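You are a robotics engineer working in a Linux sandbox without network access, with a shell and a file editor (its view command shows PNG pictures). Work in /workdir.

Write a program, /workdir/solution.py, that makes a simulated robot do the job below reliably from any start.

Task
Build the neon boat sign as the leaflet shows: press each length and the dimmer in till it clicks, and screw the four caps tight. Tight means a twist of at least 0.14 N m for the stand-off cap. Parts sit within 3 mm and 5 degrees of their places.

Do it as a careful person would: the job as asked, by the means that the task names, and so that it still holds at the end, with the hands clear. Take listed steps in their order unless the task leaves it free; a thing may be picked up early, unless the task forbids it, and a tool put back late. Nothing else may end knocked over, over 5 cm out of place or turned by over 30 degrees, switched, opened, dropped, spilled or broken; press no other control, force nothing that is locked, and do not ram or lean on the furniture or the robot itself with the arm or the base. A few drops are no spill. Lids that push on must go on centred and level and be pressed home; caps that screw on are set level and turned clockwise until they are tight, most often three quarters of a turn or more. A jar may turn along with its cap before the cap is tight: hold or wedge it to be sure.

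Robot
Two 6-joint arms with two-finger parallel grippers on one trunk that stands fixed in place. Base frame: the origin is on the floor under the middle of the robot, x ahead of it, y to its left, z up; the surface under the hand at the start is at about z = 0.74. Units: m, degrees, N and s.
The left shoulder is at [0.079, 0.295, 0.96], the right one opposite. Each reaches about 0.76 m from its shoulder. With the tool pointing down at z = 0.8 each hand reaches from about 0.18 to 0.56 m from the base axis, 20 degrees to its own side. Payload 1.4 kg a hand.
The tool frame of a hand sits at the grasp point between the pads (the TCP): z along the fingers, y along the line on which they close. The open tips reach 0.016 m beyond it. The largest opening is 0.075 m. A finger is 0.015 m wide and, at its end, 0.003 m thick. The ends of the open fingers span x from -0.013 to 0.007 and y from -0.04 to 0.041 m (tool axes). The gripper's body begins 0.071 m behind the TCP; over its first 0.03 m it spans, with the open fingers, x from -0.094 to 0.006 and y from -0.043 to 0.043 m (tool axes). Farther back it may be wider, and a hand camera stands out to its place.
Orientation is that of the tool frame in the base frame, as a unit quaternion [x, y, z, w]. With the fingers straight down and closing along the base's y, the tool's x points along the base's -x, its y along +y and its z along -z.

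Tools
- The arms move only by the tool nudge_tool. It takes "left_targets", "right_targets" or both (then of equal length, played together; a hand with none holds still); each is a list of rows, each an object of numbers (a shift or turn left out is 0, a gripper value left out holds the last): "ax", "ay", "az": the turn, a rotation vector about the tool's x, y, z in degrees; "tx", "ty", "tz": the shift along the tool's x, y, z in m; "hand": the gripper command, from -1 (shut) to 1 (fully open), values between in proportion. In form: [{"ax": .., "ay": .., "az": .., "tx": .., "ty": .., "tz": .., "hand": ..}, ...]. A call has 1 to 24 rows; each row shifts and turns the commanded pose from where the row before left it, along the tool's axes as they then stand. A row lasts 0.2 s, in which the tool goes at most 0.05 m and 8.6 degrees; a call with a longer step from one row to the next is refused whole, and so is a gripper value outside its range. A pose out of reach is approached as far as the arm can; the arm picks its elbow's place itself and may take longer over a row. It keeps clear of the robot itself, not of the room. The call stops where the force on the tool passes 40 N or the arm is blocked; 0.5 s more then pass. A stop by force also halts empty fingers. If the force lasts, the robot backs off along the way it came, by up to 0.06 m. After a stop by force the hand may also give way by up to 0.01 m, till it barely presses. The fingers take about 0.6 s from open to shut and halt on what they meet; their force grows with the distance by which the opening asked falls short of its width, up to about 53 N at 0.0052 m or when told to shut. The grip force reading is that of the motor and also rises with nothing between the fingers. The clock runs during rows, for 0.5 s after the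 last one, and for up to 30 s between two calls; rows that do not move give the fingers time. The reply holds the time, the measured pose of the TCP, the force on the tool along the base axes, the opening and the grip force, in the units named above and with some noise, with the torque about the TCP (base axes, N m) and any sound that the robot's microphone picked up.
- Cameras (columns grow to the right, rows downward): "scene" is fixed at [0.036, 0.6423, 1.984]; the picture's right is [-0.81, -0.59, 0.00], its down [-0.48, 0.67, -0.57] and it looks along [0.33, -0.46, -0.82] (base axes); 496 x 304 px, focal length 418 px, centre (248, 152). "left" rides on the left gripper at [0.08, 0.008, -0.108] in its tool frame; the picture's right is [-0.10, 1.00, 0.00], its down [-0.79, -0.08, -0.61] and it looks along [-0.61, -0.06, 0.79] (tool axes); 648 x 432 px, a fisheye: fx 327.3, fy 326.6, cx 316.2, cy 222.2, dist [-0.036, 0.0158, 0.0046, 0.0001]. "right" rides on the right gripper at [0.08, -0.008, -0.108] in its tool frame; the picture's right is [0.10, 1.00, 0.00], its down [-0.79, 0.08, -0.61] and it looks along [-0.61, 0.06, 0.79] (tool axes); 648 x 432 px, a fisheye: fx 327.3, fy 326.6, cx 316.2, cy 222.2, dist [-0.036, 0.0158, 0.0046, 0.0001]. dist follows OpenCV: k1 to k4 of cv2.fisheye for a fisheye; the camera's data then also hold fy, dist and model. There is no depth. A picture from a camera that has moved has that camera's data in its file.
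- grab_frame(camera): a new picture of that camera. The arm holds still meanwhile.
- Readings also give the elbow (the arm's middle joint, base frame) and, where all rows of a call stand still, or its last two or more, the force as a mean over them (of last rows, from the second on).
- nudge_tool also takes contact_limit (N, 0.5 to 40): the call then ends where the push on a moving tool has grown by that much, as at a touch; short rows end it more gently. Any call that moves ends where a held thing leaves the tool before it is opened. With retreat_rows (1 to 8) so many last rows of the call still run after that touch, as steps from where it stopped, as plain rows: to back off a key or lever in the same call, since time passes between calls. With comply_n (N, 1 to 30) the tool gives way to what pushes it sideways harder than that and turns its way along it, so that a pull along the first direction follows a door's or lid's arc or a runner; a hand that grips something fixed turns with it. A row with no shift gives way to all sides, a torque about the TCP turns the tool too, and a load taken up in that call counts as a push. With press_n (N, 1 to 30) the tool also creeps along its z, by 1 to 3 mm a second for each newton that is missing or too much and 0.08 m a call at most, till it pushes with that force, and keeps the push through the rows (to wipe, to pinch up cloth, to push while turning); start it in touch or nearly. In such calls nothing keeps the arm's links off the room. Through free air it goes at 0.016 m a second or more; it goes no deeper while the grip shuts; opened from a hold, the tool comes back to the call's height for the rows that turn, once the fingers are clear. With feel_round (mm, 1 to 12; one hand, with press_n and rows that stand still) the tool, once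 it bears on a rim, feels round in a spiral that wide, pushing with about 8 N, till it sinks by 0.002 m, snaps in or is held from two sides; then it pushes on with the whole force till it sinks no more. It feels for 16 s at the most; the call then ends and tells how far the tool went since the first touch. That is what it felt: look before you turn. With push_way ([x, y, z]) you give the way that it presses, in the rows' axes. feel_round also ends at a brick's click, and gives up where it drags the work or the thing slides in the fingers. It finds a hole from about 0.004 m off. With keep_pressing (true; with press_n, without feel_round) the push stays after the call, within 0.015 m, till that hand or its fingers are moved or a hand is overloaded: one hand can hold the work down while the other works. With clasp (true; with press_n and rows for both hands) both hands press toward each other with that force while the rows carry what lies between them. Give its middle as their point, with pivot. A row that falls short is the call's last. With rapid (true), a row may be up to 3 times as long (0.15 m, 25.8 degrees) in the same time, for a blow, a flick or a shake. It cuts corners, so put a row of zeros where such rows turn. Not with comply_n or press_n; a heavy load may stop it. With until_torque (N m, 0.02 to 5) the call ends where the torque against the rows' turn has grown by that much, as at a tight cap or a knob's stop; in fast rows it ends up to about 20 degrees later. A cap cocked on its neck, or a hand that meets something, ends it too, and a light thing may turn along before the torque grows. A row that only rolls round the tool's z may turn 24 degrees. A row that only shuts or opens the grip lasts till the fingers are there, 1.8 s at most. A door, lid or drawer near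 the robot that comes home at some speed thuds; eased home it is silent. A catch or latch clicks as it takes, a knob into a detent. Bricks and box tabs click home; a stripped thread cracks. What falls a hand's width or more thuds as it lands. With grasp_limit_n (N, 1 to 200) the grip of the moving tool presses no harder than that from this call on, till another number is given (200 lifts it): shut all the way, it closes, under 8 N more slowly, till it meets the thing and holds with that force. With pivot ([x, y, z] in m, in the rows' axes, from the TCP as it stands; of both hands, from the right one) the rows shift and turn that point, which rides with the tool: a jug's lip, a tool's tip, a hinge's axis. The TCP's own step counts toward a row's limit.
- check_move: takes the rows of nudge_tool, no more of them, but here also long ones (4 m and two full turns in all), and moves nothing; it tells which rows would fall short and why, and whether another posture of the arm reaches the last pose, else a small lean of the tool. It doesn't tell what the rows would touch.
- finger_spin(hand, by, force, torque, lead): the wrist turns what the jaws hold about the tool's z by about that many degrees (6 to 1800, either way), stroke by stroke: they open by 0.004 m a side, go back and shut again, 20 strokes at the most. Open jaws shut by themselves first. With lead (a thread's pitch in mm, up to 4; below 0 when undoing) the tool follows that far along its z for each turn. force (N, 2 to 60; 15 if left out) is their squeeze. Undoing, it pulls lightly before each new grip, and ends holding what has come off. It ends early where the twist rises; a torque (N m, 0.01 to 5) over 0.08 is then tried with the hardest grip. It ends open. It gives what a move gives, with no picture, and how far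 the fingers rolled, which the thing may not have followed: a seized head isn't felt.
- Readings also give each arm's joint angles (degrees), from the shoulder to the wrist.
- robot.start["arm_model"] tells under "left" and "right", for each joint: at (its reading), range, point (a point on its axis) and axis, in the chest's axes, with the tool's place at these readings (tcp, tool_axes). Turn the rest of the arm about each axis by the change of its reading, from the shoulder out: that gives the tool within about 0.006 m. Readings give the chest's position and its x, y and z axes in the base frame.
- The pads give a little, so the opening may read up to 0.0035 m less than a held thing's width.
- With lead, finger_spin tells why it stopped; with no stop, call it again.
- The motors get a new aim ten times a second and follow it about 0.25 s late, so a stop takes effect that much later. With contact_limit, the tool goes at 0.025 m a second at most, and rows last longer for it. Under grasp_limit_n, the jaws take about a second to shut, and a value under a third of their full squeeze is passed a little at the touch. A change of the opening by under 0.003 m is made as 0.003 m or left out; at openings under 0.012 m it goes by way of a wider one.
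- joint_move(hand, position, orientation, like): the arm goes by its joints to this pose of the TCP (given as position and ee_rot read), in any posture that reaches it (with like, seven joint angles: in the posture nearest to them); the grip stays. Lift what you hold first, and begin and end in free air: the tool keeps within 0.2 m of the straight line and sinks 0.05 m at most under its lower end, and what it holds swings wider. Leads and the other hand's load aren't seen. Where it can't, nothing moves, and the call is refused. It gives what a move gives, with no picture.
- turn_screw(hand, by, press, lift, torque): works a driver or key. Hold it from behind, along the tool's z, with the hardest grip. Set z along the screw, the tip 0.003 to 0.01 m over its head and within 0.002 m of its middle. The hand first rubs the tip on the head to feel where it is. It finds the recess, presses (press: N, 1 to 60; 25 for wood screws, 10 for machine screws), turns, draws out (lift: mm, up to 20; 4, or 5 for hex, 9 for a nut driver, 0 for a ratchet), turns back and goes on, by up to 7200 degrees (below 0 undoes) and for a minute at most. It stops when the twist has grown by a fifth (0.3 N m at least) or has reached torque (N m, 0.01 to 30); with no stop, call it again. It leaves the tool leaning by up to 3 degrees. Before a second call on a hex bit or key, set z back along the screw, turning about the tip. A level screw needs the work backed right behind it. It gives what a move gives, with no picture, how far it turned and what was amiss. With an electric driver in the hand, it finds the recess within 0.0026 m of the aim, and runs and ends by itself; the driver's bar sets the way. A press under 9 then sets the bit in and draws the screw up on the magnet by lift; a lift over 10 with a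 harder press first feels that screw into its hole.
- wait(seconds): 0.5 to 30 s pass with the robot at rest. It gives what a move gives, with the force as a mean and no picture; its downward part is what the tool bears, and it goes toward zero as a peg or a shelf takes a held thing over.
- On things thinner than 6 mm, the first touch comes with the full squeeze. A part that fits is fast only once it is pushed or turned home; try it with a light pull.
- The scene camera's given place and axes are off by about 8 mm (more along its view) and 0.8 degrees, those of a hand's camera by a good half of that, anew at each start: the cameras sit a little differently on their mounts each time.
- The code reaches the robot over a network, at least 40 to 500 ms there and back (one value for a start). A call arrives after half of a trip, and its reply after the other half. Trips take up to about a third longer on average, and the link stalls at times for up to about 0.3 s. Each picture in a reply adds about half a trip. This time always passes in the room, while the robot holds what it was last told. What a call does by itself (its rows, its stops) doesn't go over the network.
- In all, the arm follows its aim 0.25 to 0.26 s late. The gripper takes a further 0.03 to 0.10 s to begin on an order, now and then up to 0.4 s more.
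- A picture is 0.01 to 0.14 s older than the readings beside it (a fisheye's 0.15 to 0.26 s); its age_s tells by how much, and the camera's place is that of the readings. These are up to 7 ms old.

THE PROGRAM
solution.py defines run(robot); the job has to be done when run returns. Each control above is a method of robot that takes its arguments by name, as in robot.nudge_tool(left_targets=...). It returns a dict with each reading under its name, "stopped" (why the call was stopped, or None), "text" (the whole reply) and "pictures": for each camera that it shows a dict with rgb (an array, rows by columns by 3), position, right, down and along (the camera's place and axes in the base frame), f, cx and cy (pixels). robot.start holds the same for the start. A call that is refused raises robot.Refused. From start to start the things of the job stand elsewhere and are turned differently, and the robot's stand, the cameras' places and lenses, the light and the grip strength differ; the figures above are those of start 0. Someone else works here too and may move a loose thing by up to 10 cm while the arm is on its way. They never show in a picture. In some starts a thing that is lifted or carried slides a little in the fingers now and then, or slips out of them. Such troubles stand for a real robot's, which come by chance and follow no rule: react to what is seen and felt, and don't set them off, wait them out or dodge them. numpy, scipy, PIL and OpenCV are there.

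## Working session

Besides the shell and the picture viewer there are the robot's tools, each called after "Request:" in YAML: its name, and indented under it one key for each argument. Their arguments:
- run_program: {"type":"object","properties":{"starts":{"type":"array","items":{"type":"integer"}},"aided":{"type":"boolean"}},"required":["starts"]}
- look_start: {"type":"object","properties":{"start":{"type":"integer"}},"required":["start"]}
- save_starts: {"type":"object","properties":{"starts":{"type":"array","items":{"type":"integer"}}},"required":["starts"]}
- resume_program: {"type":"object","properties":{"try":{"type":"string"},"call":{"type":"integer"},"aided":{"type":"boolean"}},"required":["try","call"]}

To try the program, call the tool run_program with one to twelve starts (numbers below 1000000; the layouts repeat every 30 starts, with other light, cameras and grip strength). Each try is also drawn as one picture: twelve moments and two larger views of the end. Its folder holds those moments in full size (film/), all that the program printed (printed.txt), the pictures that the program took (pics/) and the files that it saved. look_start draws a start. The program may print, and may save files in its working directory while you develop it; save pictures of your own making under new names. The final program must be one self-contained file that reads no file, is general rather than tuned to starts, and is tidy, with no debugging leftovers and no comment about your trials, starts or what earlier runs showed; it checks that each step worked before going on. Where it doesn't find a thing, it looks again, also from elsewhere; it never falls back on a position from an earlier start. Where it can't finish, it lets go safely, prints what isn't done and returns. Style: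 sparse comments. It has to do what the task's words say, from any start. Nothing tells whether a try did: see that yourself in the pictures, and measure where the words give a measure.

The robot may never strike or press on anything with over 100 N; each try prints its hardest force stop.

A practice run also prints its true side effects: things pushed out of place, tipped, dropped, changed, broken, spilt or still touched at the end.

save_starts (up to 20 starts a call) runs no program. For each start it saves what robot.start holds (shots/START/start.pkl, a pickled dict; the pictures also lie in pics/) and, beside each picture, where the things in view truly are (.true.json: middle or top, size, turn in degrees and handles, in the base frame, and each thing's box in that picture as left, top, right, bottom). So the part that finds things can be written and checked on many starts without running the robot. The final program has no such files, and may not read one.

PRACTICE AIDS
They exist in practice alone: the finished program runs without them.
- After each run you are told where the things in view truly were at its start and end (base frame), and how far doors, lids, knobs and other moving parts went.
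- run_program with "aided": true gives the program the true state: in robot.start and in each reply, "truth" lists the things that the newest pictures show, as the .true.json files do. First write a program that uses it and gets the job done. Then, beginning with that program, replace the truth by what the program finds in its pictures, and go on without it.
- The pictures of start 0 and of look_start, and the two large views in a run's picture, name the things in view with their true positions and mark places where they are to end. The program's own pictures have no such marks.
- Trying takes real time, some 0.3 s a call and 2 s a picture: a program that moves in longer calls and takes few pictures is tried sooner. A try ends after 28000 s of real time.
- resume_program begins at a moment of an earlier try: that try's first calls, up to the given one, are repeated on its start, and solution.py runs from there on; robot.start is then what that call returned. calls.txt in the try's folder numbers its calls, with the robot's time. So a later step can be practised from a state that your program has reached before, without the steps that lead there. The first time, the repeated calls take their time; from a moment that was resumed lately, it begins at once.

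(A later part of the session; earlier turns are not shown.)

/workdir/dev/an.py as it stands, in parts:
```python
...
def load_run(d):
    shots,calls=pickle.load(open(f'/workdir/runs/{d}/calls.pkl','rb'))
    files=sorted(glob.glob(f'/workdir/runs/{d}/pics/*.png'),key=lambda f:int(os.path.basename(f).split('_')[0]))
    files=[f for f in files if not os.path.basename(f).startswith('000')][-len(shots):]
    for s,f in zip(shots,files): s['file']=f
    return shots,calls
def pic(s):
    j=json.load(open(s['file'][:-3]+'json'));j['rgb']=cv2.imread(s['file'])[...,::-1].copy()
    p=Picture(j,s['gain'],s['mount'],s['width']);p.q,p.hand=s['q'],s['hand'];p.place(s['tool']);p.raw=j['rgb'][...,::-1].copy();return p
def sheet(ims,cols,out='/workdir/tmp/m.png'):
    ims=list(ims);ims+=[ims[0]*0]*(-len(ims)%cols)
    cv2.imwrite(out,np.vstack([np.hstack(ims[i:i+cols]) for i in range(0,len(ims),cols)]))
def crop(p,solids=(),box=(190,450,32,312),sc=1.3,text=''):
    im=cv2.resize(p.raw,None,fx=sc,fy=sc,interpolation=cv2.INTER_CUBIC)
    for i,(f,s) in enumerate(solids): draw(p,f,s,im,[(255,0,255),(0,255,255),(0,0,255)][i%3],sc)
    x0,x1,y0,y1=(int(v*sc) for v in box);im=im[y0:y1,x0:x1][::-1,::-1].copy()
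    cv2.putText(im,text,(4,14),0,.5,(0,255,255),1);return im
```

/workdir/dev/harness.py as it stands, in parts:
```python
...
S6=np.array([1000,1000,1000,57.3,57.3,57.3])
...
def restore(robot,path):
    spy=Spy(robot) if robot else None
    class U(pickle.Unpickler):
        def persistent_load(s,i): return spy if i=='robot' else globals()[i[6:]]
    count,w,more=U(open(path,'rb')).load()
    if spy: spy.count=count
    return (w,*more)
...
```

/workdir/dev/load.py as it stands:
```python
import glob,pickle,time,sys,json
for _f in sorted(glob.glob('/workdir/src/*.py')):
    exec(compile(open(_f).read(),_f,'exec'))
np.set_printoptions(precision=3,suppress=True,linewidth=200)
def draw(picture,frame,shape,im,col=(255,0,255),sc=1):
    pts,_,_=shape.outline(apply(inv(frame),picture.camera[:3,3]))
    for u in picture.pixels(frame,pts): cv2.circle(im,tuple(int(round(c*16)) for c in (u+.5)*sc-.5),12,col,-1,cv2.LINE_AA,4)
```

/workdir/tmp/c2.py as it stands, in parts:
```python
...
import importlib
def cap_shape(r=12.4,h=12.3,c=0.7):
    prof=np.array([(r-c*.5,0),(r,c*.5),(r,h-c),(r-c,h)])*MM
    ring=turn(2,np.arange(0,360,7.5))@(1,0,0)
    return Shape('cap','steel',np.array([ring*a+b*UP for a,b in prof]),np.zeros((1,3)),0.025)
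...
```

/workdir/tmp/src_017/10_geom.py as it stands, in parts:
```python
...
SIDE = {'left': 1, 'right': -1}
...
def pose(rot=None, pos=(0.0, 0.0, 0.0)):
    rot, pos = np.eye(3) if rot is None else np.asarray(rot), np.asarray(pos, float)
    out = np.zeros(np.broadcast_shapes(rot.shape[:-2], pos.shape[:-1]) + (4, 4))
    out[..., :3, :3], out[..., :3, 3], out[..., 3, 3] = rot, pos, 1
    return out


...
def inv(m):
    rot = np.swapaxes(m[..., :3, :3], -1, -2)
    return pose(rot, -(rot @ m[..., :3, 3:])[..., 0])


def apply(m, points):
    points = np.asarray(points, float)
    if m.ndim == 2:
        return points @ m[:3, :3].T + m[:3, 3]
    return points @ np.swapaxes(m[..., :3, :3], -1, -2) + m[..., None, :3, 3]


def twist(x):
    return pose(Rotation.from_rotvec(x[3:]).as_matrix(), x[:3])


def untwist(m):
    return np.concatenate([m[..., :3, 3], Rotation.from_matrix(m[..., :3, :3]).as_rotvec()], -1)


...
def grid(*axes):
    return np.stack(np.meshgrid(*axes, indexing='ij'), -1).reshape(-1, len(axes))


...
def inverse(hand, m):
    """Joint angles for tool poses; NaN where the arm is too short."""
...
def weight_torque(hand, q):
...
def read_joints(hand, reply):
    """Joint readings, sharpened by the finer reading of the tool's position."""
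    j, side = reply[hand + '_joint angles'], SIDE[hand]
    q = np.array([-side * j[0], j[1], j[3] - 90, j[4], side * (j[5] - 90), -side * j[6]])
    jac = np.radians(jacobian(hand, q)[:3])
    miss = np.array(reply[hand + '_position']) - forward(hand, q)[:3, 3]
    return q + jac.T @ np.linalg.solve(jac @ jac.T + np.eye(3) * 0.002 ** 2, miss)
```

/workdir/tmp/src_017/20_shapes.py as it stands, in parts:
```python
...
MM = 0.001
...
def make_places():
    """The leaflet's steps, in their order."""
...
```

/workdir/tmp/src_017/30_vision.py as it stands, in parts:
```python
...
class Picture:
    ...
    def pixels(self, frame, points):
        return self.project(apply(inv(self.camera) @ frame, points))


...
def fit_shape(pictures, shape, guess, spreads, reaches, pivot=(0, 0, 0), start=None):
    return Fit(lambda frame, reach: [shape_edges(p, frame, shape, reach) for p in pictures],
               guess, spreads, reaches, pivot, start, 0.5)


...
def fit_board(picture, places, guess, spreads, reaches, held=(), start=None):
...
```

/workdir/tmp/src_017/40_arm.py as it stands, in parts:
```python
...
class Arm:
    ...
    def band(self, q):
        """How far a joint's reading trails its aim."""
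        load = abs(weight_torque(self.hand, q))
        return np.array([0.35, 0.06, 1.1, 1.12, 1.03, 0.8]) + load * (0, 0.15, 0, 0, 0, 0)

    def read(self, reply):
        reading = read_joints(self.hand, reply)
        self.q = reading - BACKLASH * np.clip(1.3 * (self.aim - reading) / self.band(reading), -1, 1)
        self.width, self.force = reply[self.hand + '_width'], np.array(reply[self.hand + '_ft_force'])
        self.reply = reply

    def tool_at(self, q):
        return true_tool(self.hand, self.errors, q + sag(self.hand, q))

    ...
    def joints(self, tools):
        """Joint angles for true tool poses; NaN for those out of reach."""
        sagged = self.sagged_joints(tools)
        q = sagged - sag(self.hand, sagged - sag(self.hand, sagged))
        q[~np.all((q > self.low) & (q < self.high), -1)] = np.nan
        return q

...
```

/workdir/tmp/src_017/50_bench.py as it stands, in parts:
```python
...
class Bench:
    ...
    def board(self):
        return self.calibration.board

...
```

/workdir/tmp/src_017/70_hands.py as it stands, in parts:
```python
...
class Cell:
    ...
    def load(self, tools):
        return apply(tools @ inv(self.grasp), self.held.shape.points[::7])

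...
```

View /workdir/tmp/m.png

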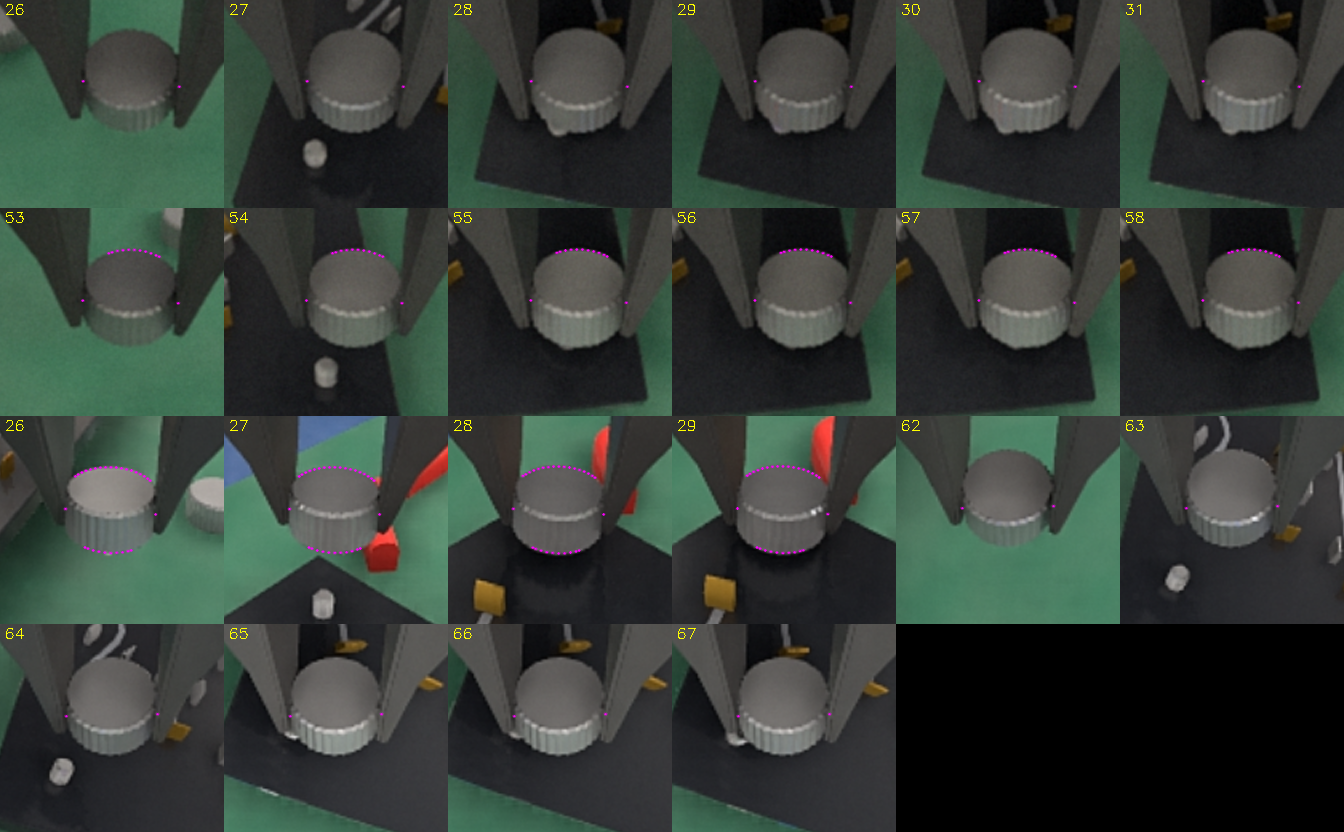

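```bash
cd /workdir; python3 - <<'E'
import re
s=open('tmp/c2.py').read()
s=s.replace("prof=np.array([(r-c*.5,0),(r,c*.5),(r,h-c),(r-c,h)])*MM","prof=np.array([(r,0),(r,h/2),(r,h)])*MM").replace("r=12.4,h=12.3","r=12.2,h=12.3")
open('tmp/c2.py','w').write(s)
E
python3 tmp/c2.py
```

```text
017_start2 26 21 27 0.78 mis 0.94 swell -0.40 [ 0.07  0.26 -0.77  0.1   0.27  0.14]
017_start2 27 28 29 0.97 mis 0.23 swell -0.37 [ 0.03  0.29 -0.75  0.05  0.12  0.15]
017_start2 28 25 29 0.86 mis 0.55 swell -0.25 [ 0.01  0.38 -0.61 -0.01  0.05  0.2 ]
017_start2 29 26 29 0.90 mis 0.42 swell -0.29 [ 0.09  0.41 -0.65 -0.01  0.15  0.22]
017_start2 30 26 29 0.90 mis 0.44 swell -0.32 [ 0.1   0.34 -0.66 -0.03  0.11  0.19]
017_start2 31 27 29 0.93 mis 0.44 swell -0.35 [ 0.15  0.44 -0.73  0.06  0.32  0.24]
017_start2 53 29 29 1.00 mis 0.06 swell -0.57 [ 1.21  0.03  0.14 -0.    0.51  0.03]
017_start2 54 29 29 1.00 mis 0.03 swell -0.47 [1.1  0.07 0.17 0.01 0.27 0.04]
017_start2 55 29 31 0.94 mis 0.23 swell -0.37 [ 1.    0.03  0.27 -0.13  0.2   0.03]
017_start2 56 30 31 0.97 mis 0.14 swell -0.38 [ 1.01  0.02  0.26 -0.16  0.2   0.03]
017_start2 57 30 31 0.97 mis 0.17 swell -0.38 [ 1.01  0.02  0.26 -0.17  0.22  0.03]
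017_start2 58 28 31 0.90 mis 0.22 swell -0.37 [ 0.99  0.01  0.28 -0.15  0.22  0.02]
017_start6 26 25 31 0.81 mis 0.74 swell -0.01 [-0.38  0.3  -0.2  -0.07  0.27  0.06]
017_start6 27 30 31 0.97 mis 0.18 swell -0.02 [-0.34  0.23 -0.18 -0.07  0.45  0.05]
017_start6 28 31 32 0.97 mis 0.21 swell 0.29 [-0.43  0.28  0.01  0.46 -0.79  0.05]
017_start6 29 32 32 1.00 mis 0.05 swell 0.28 [-0.37  0.25  0.07  0.34 -0.75  0.04]
017_start6 62 27 27 1.00 mis 0.06 swell -0.51 [ 1.27  0.3   0.11 -0.02  0.1   0.  ]
017_start6 63 26 28 0.93 mis 0.36 swell -0.40 [1.18 0.26 0.22 0.05 0.2  0.  ]
017_start6 64 26 28 0.93 mis 0.39 swell -0.42 [1.18 0.26 0.2  0.06 0.18 0.  ]
017_start6 65 29 29 1.00 mis 0.06 swell -0.44 [ 1.19  0.29  0.16 -0.02  0.08  0.  ]
017_start6 66 29 29 1.00 mis 0.06 swell -0.44 [ 1.19  0.29  0.16 -0.01  0.07  0.  ]
017_start6 67 28 29 0.97 mis 0.20 swell -0.45 [ 1.18  0.32  0.16 -0.01  0.14  0.  ]
```

View /workdir/tmp/m.png

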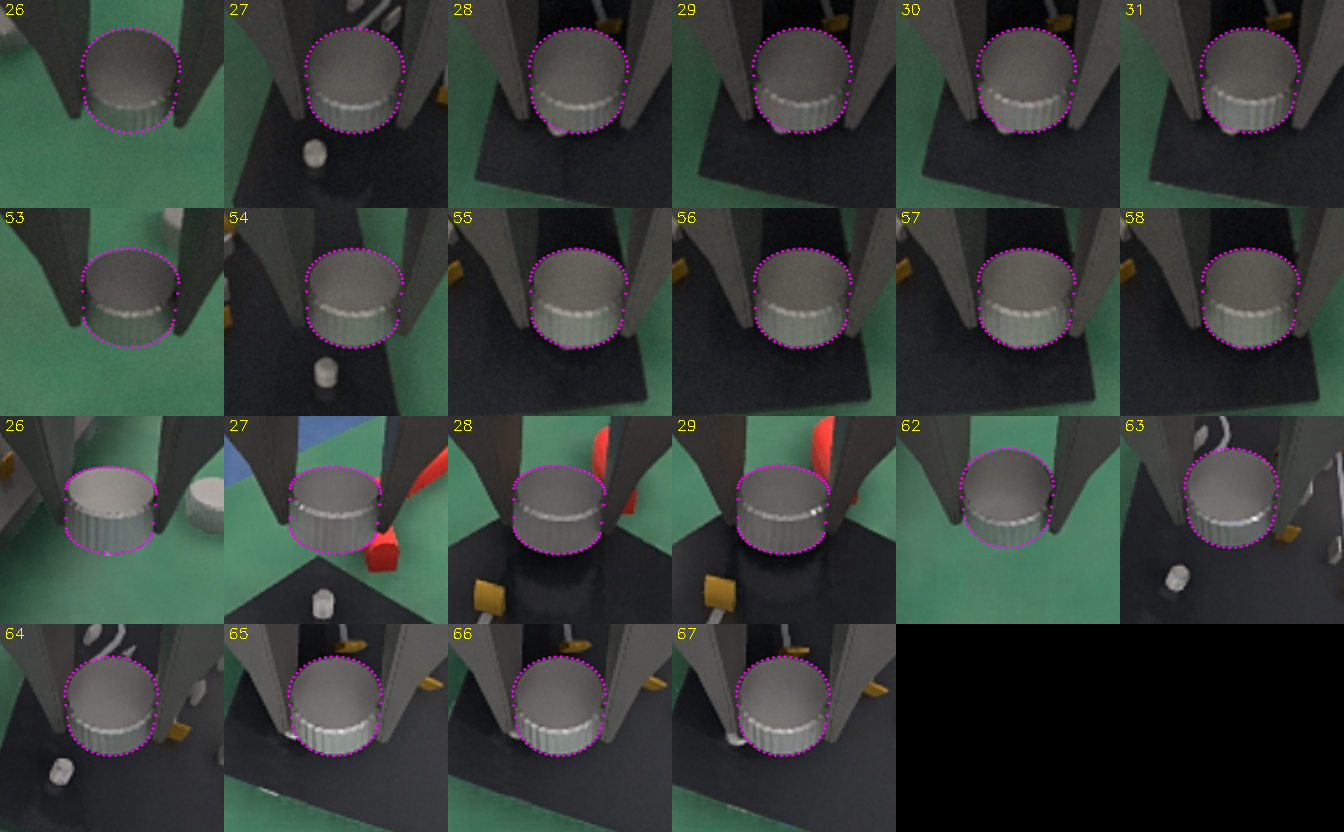

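```bash
cd /workdir; cat > tmp/c3.py <<'E'
sys_argv=1
import sys;sys.argv.append('x')
exec(open('/workdir/tmp/c2.py').read())
cap=cap_shape(12.05,12.1)
shots,calls=load_run('017_start6');places=make_places();board=shots[29]['board'];ims=[]
seat=[p for p in places if p.shape.name=='cap' and p.seat[0,3]<0 and p.seat[1,3]<0][0].seat
for n in range(28,60):
    p=pic(shots[n]);fb=fit_board(p,places,board,(0.004,0.004,0.003,1,1,1),(8,5,3,3));board=fb.pose
    g=board@seat
    f=fit_shape([p],cap,g,(.0002,.0002,.004,1,1,1),(8,5,3,3))
    f2=fit_shape([p],cap,g,(.004,.004,.0001,1,1,1),(8,5,3,3))
    print(n,'board',fb.count,'%.2f'%fb.share,np.sqrt(np.diag(fb.covariance))[:3]*1000,'cap',f.count,'%.2f sw %.2f'%(f.share,f.swell),untwist(inv(g)@f.pose)*S6,untwist(inv(g)@f2.pose)[:2]*1000,'eye',apply(inv(g),p.camera[:3,3])*1000)
    if n in (29,32,38,44,50,53,55,56,58,59): 
        u=p.pixels(g,np.array([[0,0,.006]]))[0].astype(int)
        im=crop(p,[],(u[0]-55,u[0]+55,u[1]-50,u[1]+50),2.4,'%d'%n);ims.append(np.uint8((im/255.)**.7*255)[:238,:262])
sheet(ims,5)
E
python3 tmp/c3.py; python3 - <<'E'
import pickle
shots,calls=pickle.load(open('/workdir/runs/017_start6/calls.pkl','rb'))
t=None
for c,name,k,r in calls:
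    if 138<r['time_s']<160 or 277<r['time_s']<301: print(c,name,{a:(len(b) if isinstance(b,list) else b) for a,b in k.items()},r['time_s'],r.get('stopped'),r.get('right_grip_force'),r.get('right_moment'))
E
```

```text
28 board 53 0.85 [0.26 0.22 0.31] cap 30 0.94 sw 0.20 [-0.11  0.13  4.61 -0.43 -0.16 -0.  ] [-4.78 -3.45] eye [86.5 73.9 97.4]
29 board 54 0.90 [0.28 0.19 0.3 ] cap 32 1.00 sw 0.18 [-0.01  0.01  1.9  -0.09  0.01  0.  ] [-1.93 -1.47] eye [89.25 70.33 94.29]
30 board 117 0.74 [0.51 0.69 0.53] cap 32 1.00 sw 0.22 [-0.12 -0.01  1.26  0.24 -0.15 -0.  ] [-0.31  1.73] eye [   2.86 -117.36   89.18]
31 board 122 0.75 [0.34 0.5  0.38] cap 45 0.87 sw 0.09 [ 0.03  0.    1.2   0.37 -0.01  0.  ] [0.01 1.69] eye [   2.93 -117.03   88.77]
32 board 51 0.82 [0.28 0.18 0.3 ] cap 50 0.96 sw 0.26 [ 0.02 -0.02  1.59  0.04  0.11  0.01] [-1.7  -1.46] eye [90.56 73.24 87.87]
33 board 118 0.72 [0.49 0.67 0.52] cap 33 0.94 sw 0.19 [-0.06 -0.01  0.87  0.23 -0.07  0.  ] [-0.18  1.17] eye [   2.72 -117.38   91.71]
34 board 127 0.76 [0.34 0.48 0.38] cap 43 0.83 sw 0.06 [0.08 0.   0.83 0.29 0.22 0.  ] [0.15 1.13] eye [   2.79 -117.09   91.29]
35 board 52 0.81 [0.26 0.21 0.3 ] cap 47 0.98 sw 0.21 [ 0.04 -0.04  1.3   0.02  0.09  0.  ] [-1.33 -1.24] eye [89.92 74.33 88.83]
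36 board 109 0.74 [0.45 0.68 0.49] cap 28 1.00 sw 0.17 [ 0.01 -0.    0.55  0.2   0.06 -0.  ] [0.01 0.79] eye [   3.02 -117.05   85.23]
37 board 117 0.75 [0.36 0.53 0.39] cap 44 0.96 sw 0.13 [ 0.05 -0.    0.51  0.14  0.09  0.  ] [0.06 0.74] eye [   4.61 -117.15   85.19]
38 board 52 0.83 [0.28 0.18 0.29] cap 48 0.96 sw 0.19 [ 0.02 -0.01  0.88 -0.13  0.02 -0.  ] [-0.93 -0.81] eye [90.36 73.82 88.18]
39 board 116 0.73 [0.5  0.7  0.53] cap 33 1.00 sw 0.22 [-0.09 -0.01  0.19  0.21 -0.   -0.  ] [-0.22  0.24] eye [   2.76 -117.49   89.35]
40 board 123 0.75 [0.33 0.5  0.38] cap 43 0.83 sw 0.08 [0.06 0.   0.15 0.33 0.26 0.  ] [0.12 0.22] eye [   2.83 -117.18   88.93]
41 board 52 0.83 [0.27 0.21 0.3 ] cap 47 0.98 sw 0.18 [-0.01  0.01  0.57 -0.06  0.21  0.01] [-0.63 -0.46] eye [89.86 74.39 88.39]
42 board 109 0.73 [0.43 0.67 0.49] cap 29 1.00 sw 0.13 [ 0.03 -0.   -0.13  0.2   0.03  0.  ] [ 0.11 -0.21] eye [   2.94 -117.97   86.18]
43 board 119 0.73 [0.31 0.52 0.39] cap 44 0.86 sw 0.00 [ 0.16  0.   -0.23  0.23  0.25 -0.  ] [ 0.34 -0.3 ] eye [  -0.08 -116.19   89.31]
44 board 53 0.82 [0.26 0.19 0.29] cap 46 0.98 sw 0.19 [-0.02  0.03  0.18 -0.14 -0.06 -0.01] [-0.23 -0.12] eye [90.28 75.09 89.42]
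45 board 115 0.73 [0.5  0.68 0.52] cap 33 0.97 sw 0.19 [-0.06 -0.01 -0.48  0.11 -0.11  0.  ] [-0.12 -0.68] eye [   3.88 -117.6    89.34]
46 board 111 0.73 [0.37 0.53 0.39] cap 38 0.88 sw 0.04 [ 0.02 -0.   -0.51  0.2  -0.06  0.  ] [ 0.09 -0.75] eye [   6.6  -118.65   85.48]
47 board 54 0.82 [0.26 0.18 0.28] cap 50 0.96 sw 0.21 [ 0.02 -0.01 -0.17 -0.03 -0.1  -0.01] [0.22 0.13] eye [92.   73.95 88.26]
48 board 117 0.73 [0.5  0.69 0.53] cap 33 0.92 sw 0.19 [-0.05 -0.01 -0.84  0.05 -0.03  0.  ] [-0.11 -1.19] eye [   3.22 -117.93   90.22]
49 board 122 0.74 [0.35 0.49 0.38] cap 44 0.85 sw 0.00 [ 0.05  0.   -0.83  0.24  0.11 -0.  ] [ 0.13 -1.15] eye [   3.75 -118.03   88.92]
50 board 53 0.82 [0.26 0.18 0.29] cap 52 1.00 sw 0.13 [ 0.02 -0.02 -0.47  0.06  0.18 -0.  ] [0.55 0.37] eye [92.04 73.2  88.53]
51 board 104 0.70 [0.53 0.74 0.54] cap 30 1.00 sw 0.17 [-0.02 -0.01 -1.17  0.18  0.06  0.  ] [-0.02 -1.69] eye [   3.03 -117.33   85.29]
52 board 111 0.73 [0.36 0.52 0.38] cap 42 0.81 sw 0.10 [ 0.04 -0.   -1.24  0.3   0.1  -0.  ] [ 0.1 -1.8] eye [   3.23 -117.45   84.71]
53 board 55 0.86 [0.27 0.16 0.29] cap 51 0.98 sw 0.13 [ 0.02 -0.02 -0.8   0.07  0.13  0.  ] [0.91 0.68] eye [92.6  72.68 87.75]
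54 board 133 0.83 [0.29 0.38 0.46] cap 36 1.00 sw 0.11 [-0.05 -0.08 -1.26  0.15 -0.22  0.  ] [ 1.2  -1.25] eye [ 91.46 -74.96  89.48]
55 board 133 0.84 [0.28 0.37 0.45] cap 48 0.92 sw 0.05 [-0.05 -0.07 -1.26  0.18 -0.09  0.  ] [ 1.21 -1.25] eye [ 91.43 -74.96  89.41]
56 board 54 0.83 [0.26 0.17 0.27] cap 51 0.98 sw 0.19 [-0.01  0.03 -1.05 -0.13 -0.2   0.01] [1.09 0.98] eye [90.71 73.96 89.11]
57 board 67 0.93 [0.29 0.13 0.3 ] cap 33 1.00 sw 0.14 [ 0.02 -0.04 -1.    0.08  0.1   0.  ] [1.41 0.35] eye [111.86  41.62  86.46]
58 board 67 0.92 [0.29 0.14 0.31] cap 41 0.79 sw 0.09 [ 0.03 -0.06 -1.    0.15  0.22 -0.01] [1.42 0.29] eye [111.85  41.67  86.54]
59 board 58 0.94 [0.46 0.39 0.51] cap 52 1.00 sw 0.12 [-0.02  0.07 -1.23 -0.21 -0.26  0.  ] [1.07 0.55] eye [112.57  40.64 128.77]Traceback (most recent call last):
  File "<stdin>", line 5, in <module>
KeyError: 'time_s'
```

View /workdir/tmp/m.png

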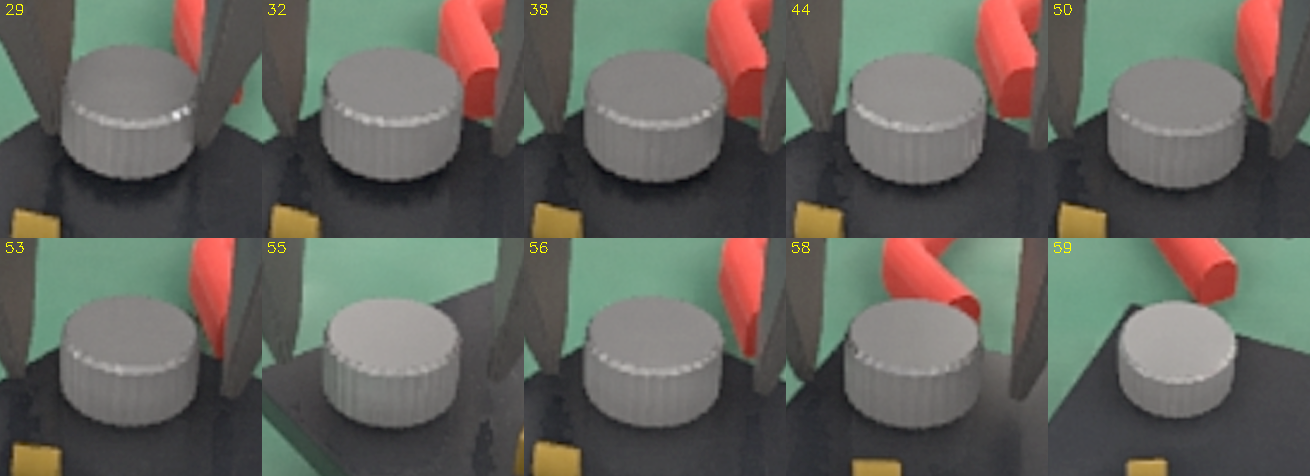

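```bash
cd /workdir; cat > tmp/c4.py <<'E'
exec(open('/workdir/dev/an.py').read())
shots,calls=load_run('017_start6')
job,board,caps,place,hold=restore(None,sorted(glob.glob('runs/017_start6/ck_cap*.pkl'),key=lambda f:int(f.split('cap')[1][:-4]))[0])
arm=job.arms['right'];print(np.array([[np.median(s[-25:]) for s in side] for side in arm.trails]),arm.band(arm.q))
aimpose=None
for c,name,k,r in calls:
    if name=='joint_move': aimpose=pose(Rotation.from_quat(k['orientation']).as_matrix(),k['position']) if k['hand']=='right' else aimpose
    if name=='nudge_tool' and 'right_targets' in k and aimpose is not None:
        for row in k['right_targets']: aimpose=aimpose@twist(np.r_[[row[a] for a in('tx','ty','tz')],np.radians([row[a] for a in('ax','ay','az')])])
    if 'time_s' in r and (147<r['time_s']<160 or 187<r['time_s']<200 or 267<r['time_s']<301):
        q=read_joints('right',r);aim=inverse('right',aimpose)
        m=inv(board@caps[0])@arm.tool_at(q)@inv(hold)
        print(c,name[:5],{a[:8]:(len(b) if isinstance(b,list) else b) for a,b in k.items()} if name[0]=='n' else '',r['time_s'],'q',q,'lead',aim-q,'at',m[:3,3]*1000,r.get('right_grip_force'))
E
python3 tmp/c4.py
```

```text
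[[-0.22 -0.1   0.   -0.05  0.   -0.01]
 [ 0.1   0.   -0.01  0.01 -0.09 -0.08]] [0.35 2.12 1.1  1.12 1.03 0.8 ]
80 nudge {'right_ta': 23, 'until_to': 0.14} 147.6 q [ 63.27  66.88 -48.19  59.12 -22.11  57.29] lead [ 0.42  1.71  0.15 -0.24 -1.06  1.05] at [0.67 1.6  1.14] 16.7
82 nudge {'right_ta': 2} 149.1 q [ 63.01  66.67 -47.98  59.05 -22.1   57.29] lead [ 0.02 -0.16 -0.18 -0.08  0.09 -0.1 ] at [-1.24  0.22  2.08] 0.1
84 nudge {'right_ta': 24} 154.8 q [ 57.22  68.54 -50.67  60.71  20.41 -72.2 ] lead [-0.62  1.36 -0.48  1.28  1.09 -0.78] at [-0.16 -2.58 -1.51] 0.0
86 nudge {'right_ta': 3} 156.4 q [ 57.11  67.78 -50.82  61.28  20.6  -72.1 ] lead [-0.39 -2.09 -0.25  1.22  0.71  0.92] at [-0.07 -3.18  5.98] 0.0
87 nudge {'right_ta': 3} 157.7 q [ 57.22  69.28 -51.53  61.78  20.61 -71.  ] lead [-0.43  1.03  0.5   0.52  0.59  0.7 ] at [-1.64  1.33 -4.45] 0.3
88 nudge {'right_ta': 2, 'grasp_li': 20} 159.5 q [ 57.32  69.33 -51.78  61.61  20.51 -71.1 ] lead [ 0.02 -0.39  0.27  0.01  0.02  0.  ] at [-0.1   0.11 -3.76] 16.6
97 nudge {'right_ta': 23, 'until_to': 0.14} 187.7 q [ 63.34  66.22 -46.36  57.84 -22.09  57.3 ] lead [ 0.39  1.94 -0.42  0.25 -1.04  0.9 ] at [ 0.46  3.04 -1.22] 16.6
99 nudge {'right_ta': 2} 189.3 q [ 63.15  66.03 -46.21  57.73 -22.12  57.19] lead [-0.05 -0.18 -0.09 -0.08  0.12  0.02] at [-0.89  1.69 -0.13] 0.1
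101 nudge {'right_ta': 24} 195.0 q [ 57.2   68.17 -50.    60.52  20.7  -72.3 ] lead [-0.57  1.3  -0.29  1.14  0.83 -0.84] at [-0.17 -1.17 -1.16] 0.0
103 nudge {'right_ta': 3} 196.6 q [ 57.14  67.   -49.71  60.59  20.71 -72.5 ] lead [-0.4  -1.67 -0.53  1.81  0.68 -0.51] at [ 0.71 -3.25  8.12] 0.0
104 nudge {'right_ta': 3} 197.8 q [ 57.19  68.19 -49.5   61.7   20.8  -71.9 ] lead [-0.37  1.49 -0.65  1.14  0.48  0.69] at [-4.6   5.78 -3.93] 0.0
105 nudge {'right_ta': 2, 'grasp_li': 20} 199.7 q [ 57.32  68.1  -49.61  60.89  20.51 -72.1 ] lead [-0.02 -0.28  0.17  0.63  0.2   0.11] at [-1.82  2.12 -2.62] 16.8
131 nudge {'right_ta': 23, 'until_to': 0.14} 267.7 q [ 63.47  64.98 -43.11  55.51 -22.21  57.  ] lead [ 0.4   2.39 -1.36  0.93 -0.98  1.05] at [-0.57  5.16 -4.49] 16.6
133 nudge {'right_ta': 2} 269.1 q [ 63.16  64.63 -42.59  55.2  -22.21  57.  ] lead [ 0.07 -0.03 -0.44  0.13  0.09 -0.07] at [-2.91  3.56 -3.7 ] 0.1
135 nudge {'right_ta': 24} 275.0 q [ 57.3   66.52 -46.5   59.19  20.6  -72.5 ] lead [-0.56  2.   -1.92  1.64  0.94 -0.86] at [-3.12  4.07 -2.38] 0.0
137 nudge {'right_ta': 3} 276.6 q [ 57.2   64.72 -46.57  59.22  20.6  -72.8 ] lead [-0.36 -1.14 -1.55  1.33  0.78 -0.43] at [-0.2  -1.44 14.18] 0.1
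138 nudge {'right_ta': 4} 278.0 q [ 57.26  65.25 -46.1   59.24  20.89 -72.19] lead [-0.35  2.94 -1.77  1.1   1.07  0.59] at [-1.47  3.2   7.31] 0.1
139 nudge {'right_ta': 2, 'grasp_li': 20} 279.9 q [ 57.35  65.11 -44.69  57.9   20.62 -72.3 ] lead [ 0.03 -0.2  -1.33  1.16  0.15  0.03] at [-2.    3.59  2.2 ] 16.7
140 nudge {'right_ta': 22, 'until_to': 0.14} 284.8 q [ 61.23  54.58 -23.01  32.8   -6.32   6.29] lead [  2.67  12.2  -21.31  24.05 -16.84  51.5 ] at [-1.28  4.77  1.5 ] 17.0
142 joint  285.9 q [ 61.19  54.6  -23.07  32.83  -6.41   6.3 ] lead [-0.02 -0.25  0.1  -0.15  0.06 -0.01] at [-1.7   4.22  1.69] 17.0
143 nudge {'right_ta': 2} 287.2 q [ 61.22  54.56 -23.02  32.8   -6.49   6.3 ] lead [-0.08 -0.19 -0.01 -0.08  0.06 -0.01] at [-1.71  4.3   1.77] 0.0
145 nudge {'right_ta': 15} 291.1 q [ 57.4   66.74 -47.06  59.52  20.3  -72.9 ] lead [-0.62  1.64 -1.    1.26  1.23 -0.73] at [-2.76  3.22 -1.98] 0.0
147 nudge {'right_ta': 4} 292.9 q [ 57.31  65.68 -47.31  59.7   20.4  -71.2 ] lead [-0.42 -1.77 -0.59  0.87  0.93  0.69] at [-1.12  1.21  8.72] 0.0
148 nudge {'right_ta': 4} 294.3 q [ 57.34  65.5  -45.03  58.47  20.61 -72.6 ] lead [-0.37 -1.34  0.46 -1.12  1.08 -0.94] at [-3.29  4.98  0.1 ] 0.1
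149 nudge {'right_ta': 2, 'grasp_li': 20} 296.2 q [ 57.53  65.57 -44.87  57.95  20.41 -72.59] lead [-0.07 -0.23 -0.16  0.46  0.07  0.04] at [-1.69  4.55 -1.17] 16.5
150 nudge {'right_ta': 23, 'until_to': 0.14} 298.5 q [ 57.73  59.98 -33.43  45.57  17.21 -53.2 ] lead [  6.19   6.91 -10.37  10.81 -40.35 111.09] at [-2.29  4.7  -1.28] 16.8
152 joint  299.6 q [ 57.71  59.96 -33.4   45.52  17.21 -53.1 ] lead [-0.04 -0.22 -0.03 -0.07 -0.02 -0.11] at [-2.37  4.6  -1.21] 16.3
153 nudge {'right_ta': 2} 300.8 q [ 57.71  59.97 -33.44  45.57  17.2  -53.1 ] lead [-0.03 -0.23  0.05 -0.16 -0.01  0.01] at [-2.43  4.55 -1.09] 0.1
```

```bash
cd /workdir; cat > tmp/f1.py <<'E'
exec(open('/workdir/dev/an.py').read())
import matplotlib;matplotlib.use('Agg');import matplotlib.pyplot as plt
D={}
for d in sorted(glob.glob('runs/01[4-9]_*')+glob.glob('runs/0[2-9]*')):
    try: shots,calls=pickle.load(open(d+'/calls.pkl','rb'))
    except Exception: continue
    aim={};last={}
    for c,name,k,r in calls:
        for h in SIDE:
            if name=='joint_move' and k['hand']==h: aim[h]=pose(Rotation.from_quat(k['orientation']).as_matrix(),k['position']);last[h]=read_joints(h,r)
            if name=='nudge_tool' and h+'_targets' in k and h in aim:
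                A=[aim[h]]
                for row in k[h+'_targets']: A.append(A[-1]@twist(np.r_[[row[a] for a in('tx','ty','tz')],np.radians([row[a] for a in('ax','ay','az')])]))
                aim[h]=A[-1];Q=inverse(h,np.array(A));q=read_joints(h,r)
                if r['stopped'] or 'out of reach' in r['text']: del aim[h];continue
                z=r[h+'_position'][2]
                for j in (1,2):
                    dq=np.diff(Q[:,j]);nz=np.flatnonzero(abs(dq)>.02)
                    if not len(nz): continue
                    s=np.sign(dq[nz[-1]]);run=0
                    for x in dq[::-1]:
                        if x*s<-.02: break
                        run+=x*s
                    moved=(q-last[h])[j]*s
                    if (run>6 or (moved>.4 and abs(dq).sum()-run<.05)) and len(A)<25: D.setdefault((d[-1],h),[]).append((j,s,abs(weight_torque(h,q))[j],Q[-1,j]-q[j],run,moved,z,abs(weight_torque(h,q))[2]))
                last[h]=q
pickle.dump(D,open('tmp/fric.pkl','wb'))
keys=[k for k in sorted(D) if len(D[k])>100];fig,ax=plt.subplots(3,4,figsize=(16,10))
for a,k in zip(ax.flat,keys):
    X=np.array(D[k]);X=X[X[:,0]==1]
    a.scatter(X[:,2],X[:,3],c=np.where(X[:,4]>6,'b',np.where(X[:,6]>.80,'g','r')),s=7);l=np.array([3,15]);a.plot(l,-.22+.06+.15*l,'k',l,-.22-.06-.15*l,'k');a.set_title(str(k));a.set_ylim(-3,3);a.grid()
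plt.tight_layout();plt.savefig('tmp/m.png',dpi=80)
E
python3 tmp/f1.py
```

```text
Traceback (most recent call last):
  File "/workdir/tmp/f1.py", line 2, in <module>
    import matplotlib;matplotlib.use('Agg');import matplotlib.pyplot as plt
    ^^^^^^^^^^^^^^^^^
ModuleNotFoundError: No module named 'matplotlib'
```

View /workdir/tmp/m.png

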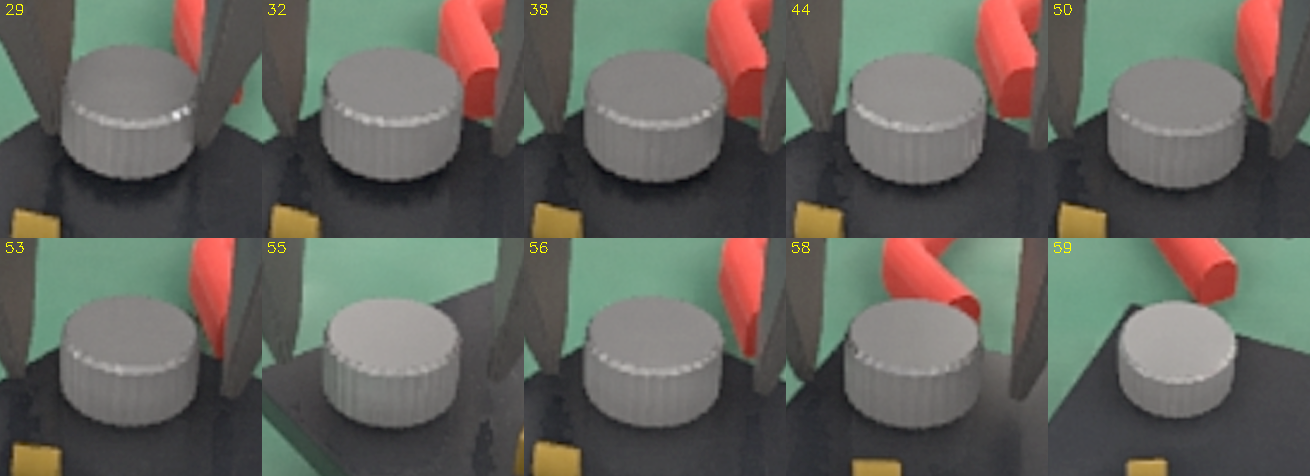

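```bash
cd /workdir; python3 - <<'E'
s=open('tmp/f1.py').read().replace("import matplotlib;matplotlib.use('Agg');import matplotlib.pyplot as plt\n","")
s=s[:s.index("keys=[k")]+'''
X=np.concatenate([np.array(v) for v in D.values()]);X=X[X[:,0]==1]
def row(Y):
    return ' '.join('%5.2f(%3d,%.2f)'%(np.median(y),len(y),np.diff(np.percentile(y,[25,75]))[0]) if len(y) else ' '*15 for y in [Y[(Y[:,2]>=a)&(Y[:,2]<a+1.5),3] for a in np.arange(3,15,1.5)])
print('load  ',np.arange(3,15,1.5)+.75);print('model+',-.16+.15*(np.arange(3,15,1.5)+.75));print('model-',-.28-.15*(np.arange(3,15,1.5)+.75))
for s in (1,-1):
    for nm,m in (('long',X[:,4]>6),('short',X[:,4]<=6)): print(s,nm.ljust(5),row(X[m&(X[:,1]==s)]))
for k in sorted(D):
    Y=np.array(D[k]);Y=Y[Y[:,0]==1]
    if len(Y)>60: print(k,len(Y),[round(float(np.median((Y[m,3]+.22)*s/(.06+.15*Y[m,2]))),2) if m.any() else None for s in (1,-1) for m in ((Y[:,1]==s)&(Y[:,2]<9),(Y[:,1]==s)&(Y[:,2]>=9))])
'''
open('tmp/f1.py','w').write(s)
E
python3 tmp/f1.py
```

```text
load   [ 3.75  5.25  6.75  8.25  9.75 11.25 12.75 14.25]
model+ [0.4  0.63 0.85 1.08 1.3  1.53 1.75 1.98]
model- [-0.84 -1.07 -1.29 -1.52 -1.74 -1.97 -2.19 -2.42]
1 long                   0.86(  2,0.03)  0.89( 21,0.33)  1.13(107,0.34)  1.30( 79,0.28)  1.47( 84,0.30)  1.59(124,0.48)  1.90( 25,0.48)
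1 short                  0.96(  1,0.00)  1.07( 18,1.12)  1.32( 52,0.94)  1.32( 67,0.88)  1.59( 99,0.66)  1.86(137,0.87)  1.97( 29,1.22)
-1 long  -1.12( 28,0.34) -1.37(  6,0.17) -1.54( 66,0.29) -1.87( 46,0.43) -2.01( 43,0.27) -2.11( 84,0.27) -2.36( 48,0.27) -2.56( 11,0.24)
-1 short                 -1.45(  2,0.12) -1.41( 19,0.30) -1.83( 41,0.38) -1.89( 46,0.38) -2.12( 49,0.32) -2.32( 96,0.43) -2.27( 16,0.77)
('0', 'left') 311 [0.93, 1.02, 1.36, 1.15]
('0', 'right') 326 [0.92, 0.9, 1.29, 1.09]
('2', 'right') 155 [1.14, 0.99, 0.99, 0.91]
('3', 'left') 95 [1.01, 1.04, 1.25, 1.09]
('3', 'right') 127 [1.1, 1.01, 1.17, 0.97]
('4', 'left') 189 [1.28, 1.07, 1.34, 1.18]
('4', 'right') 107 [0.93, 1.01, 1.2, 1.04]
('6', 'right') 64 [1.14, 1.01, 1.11, 1.03]
```

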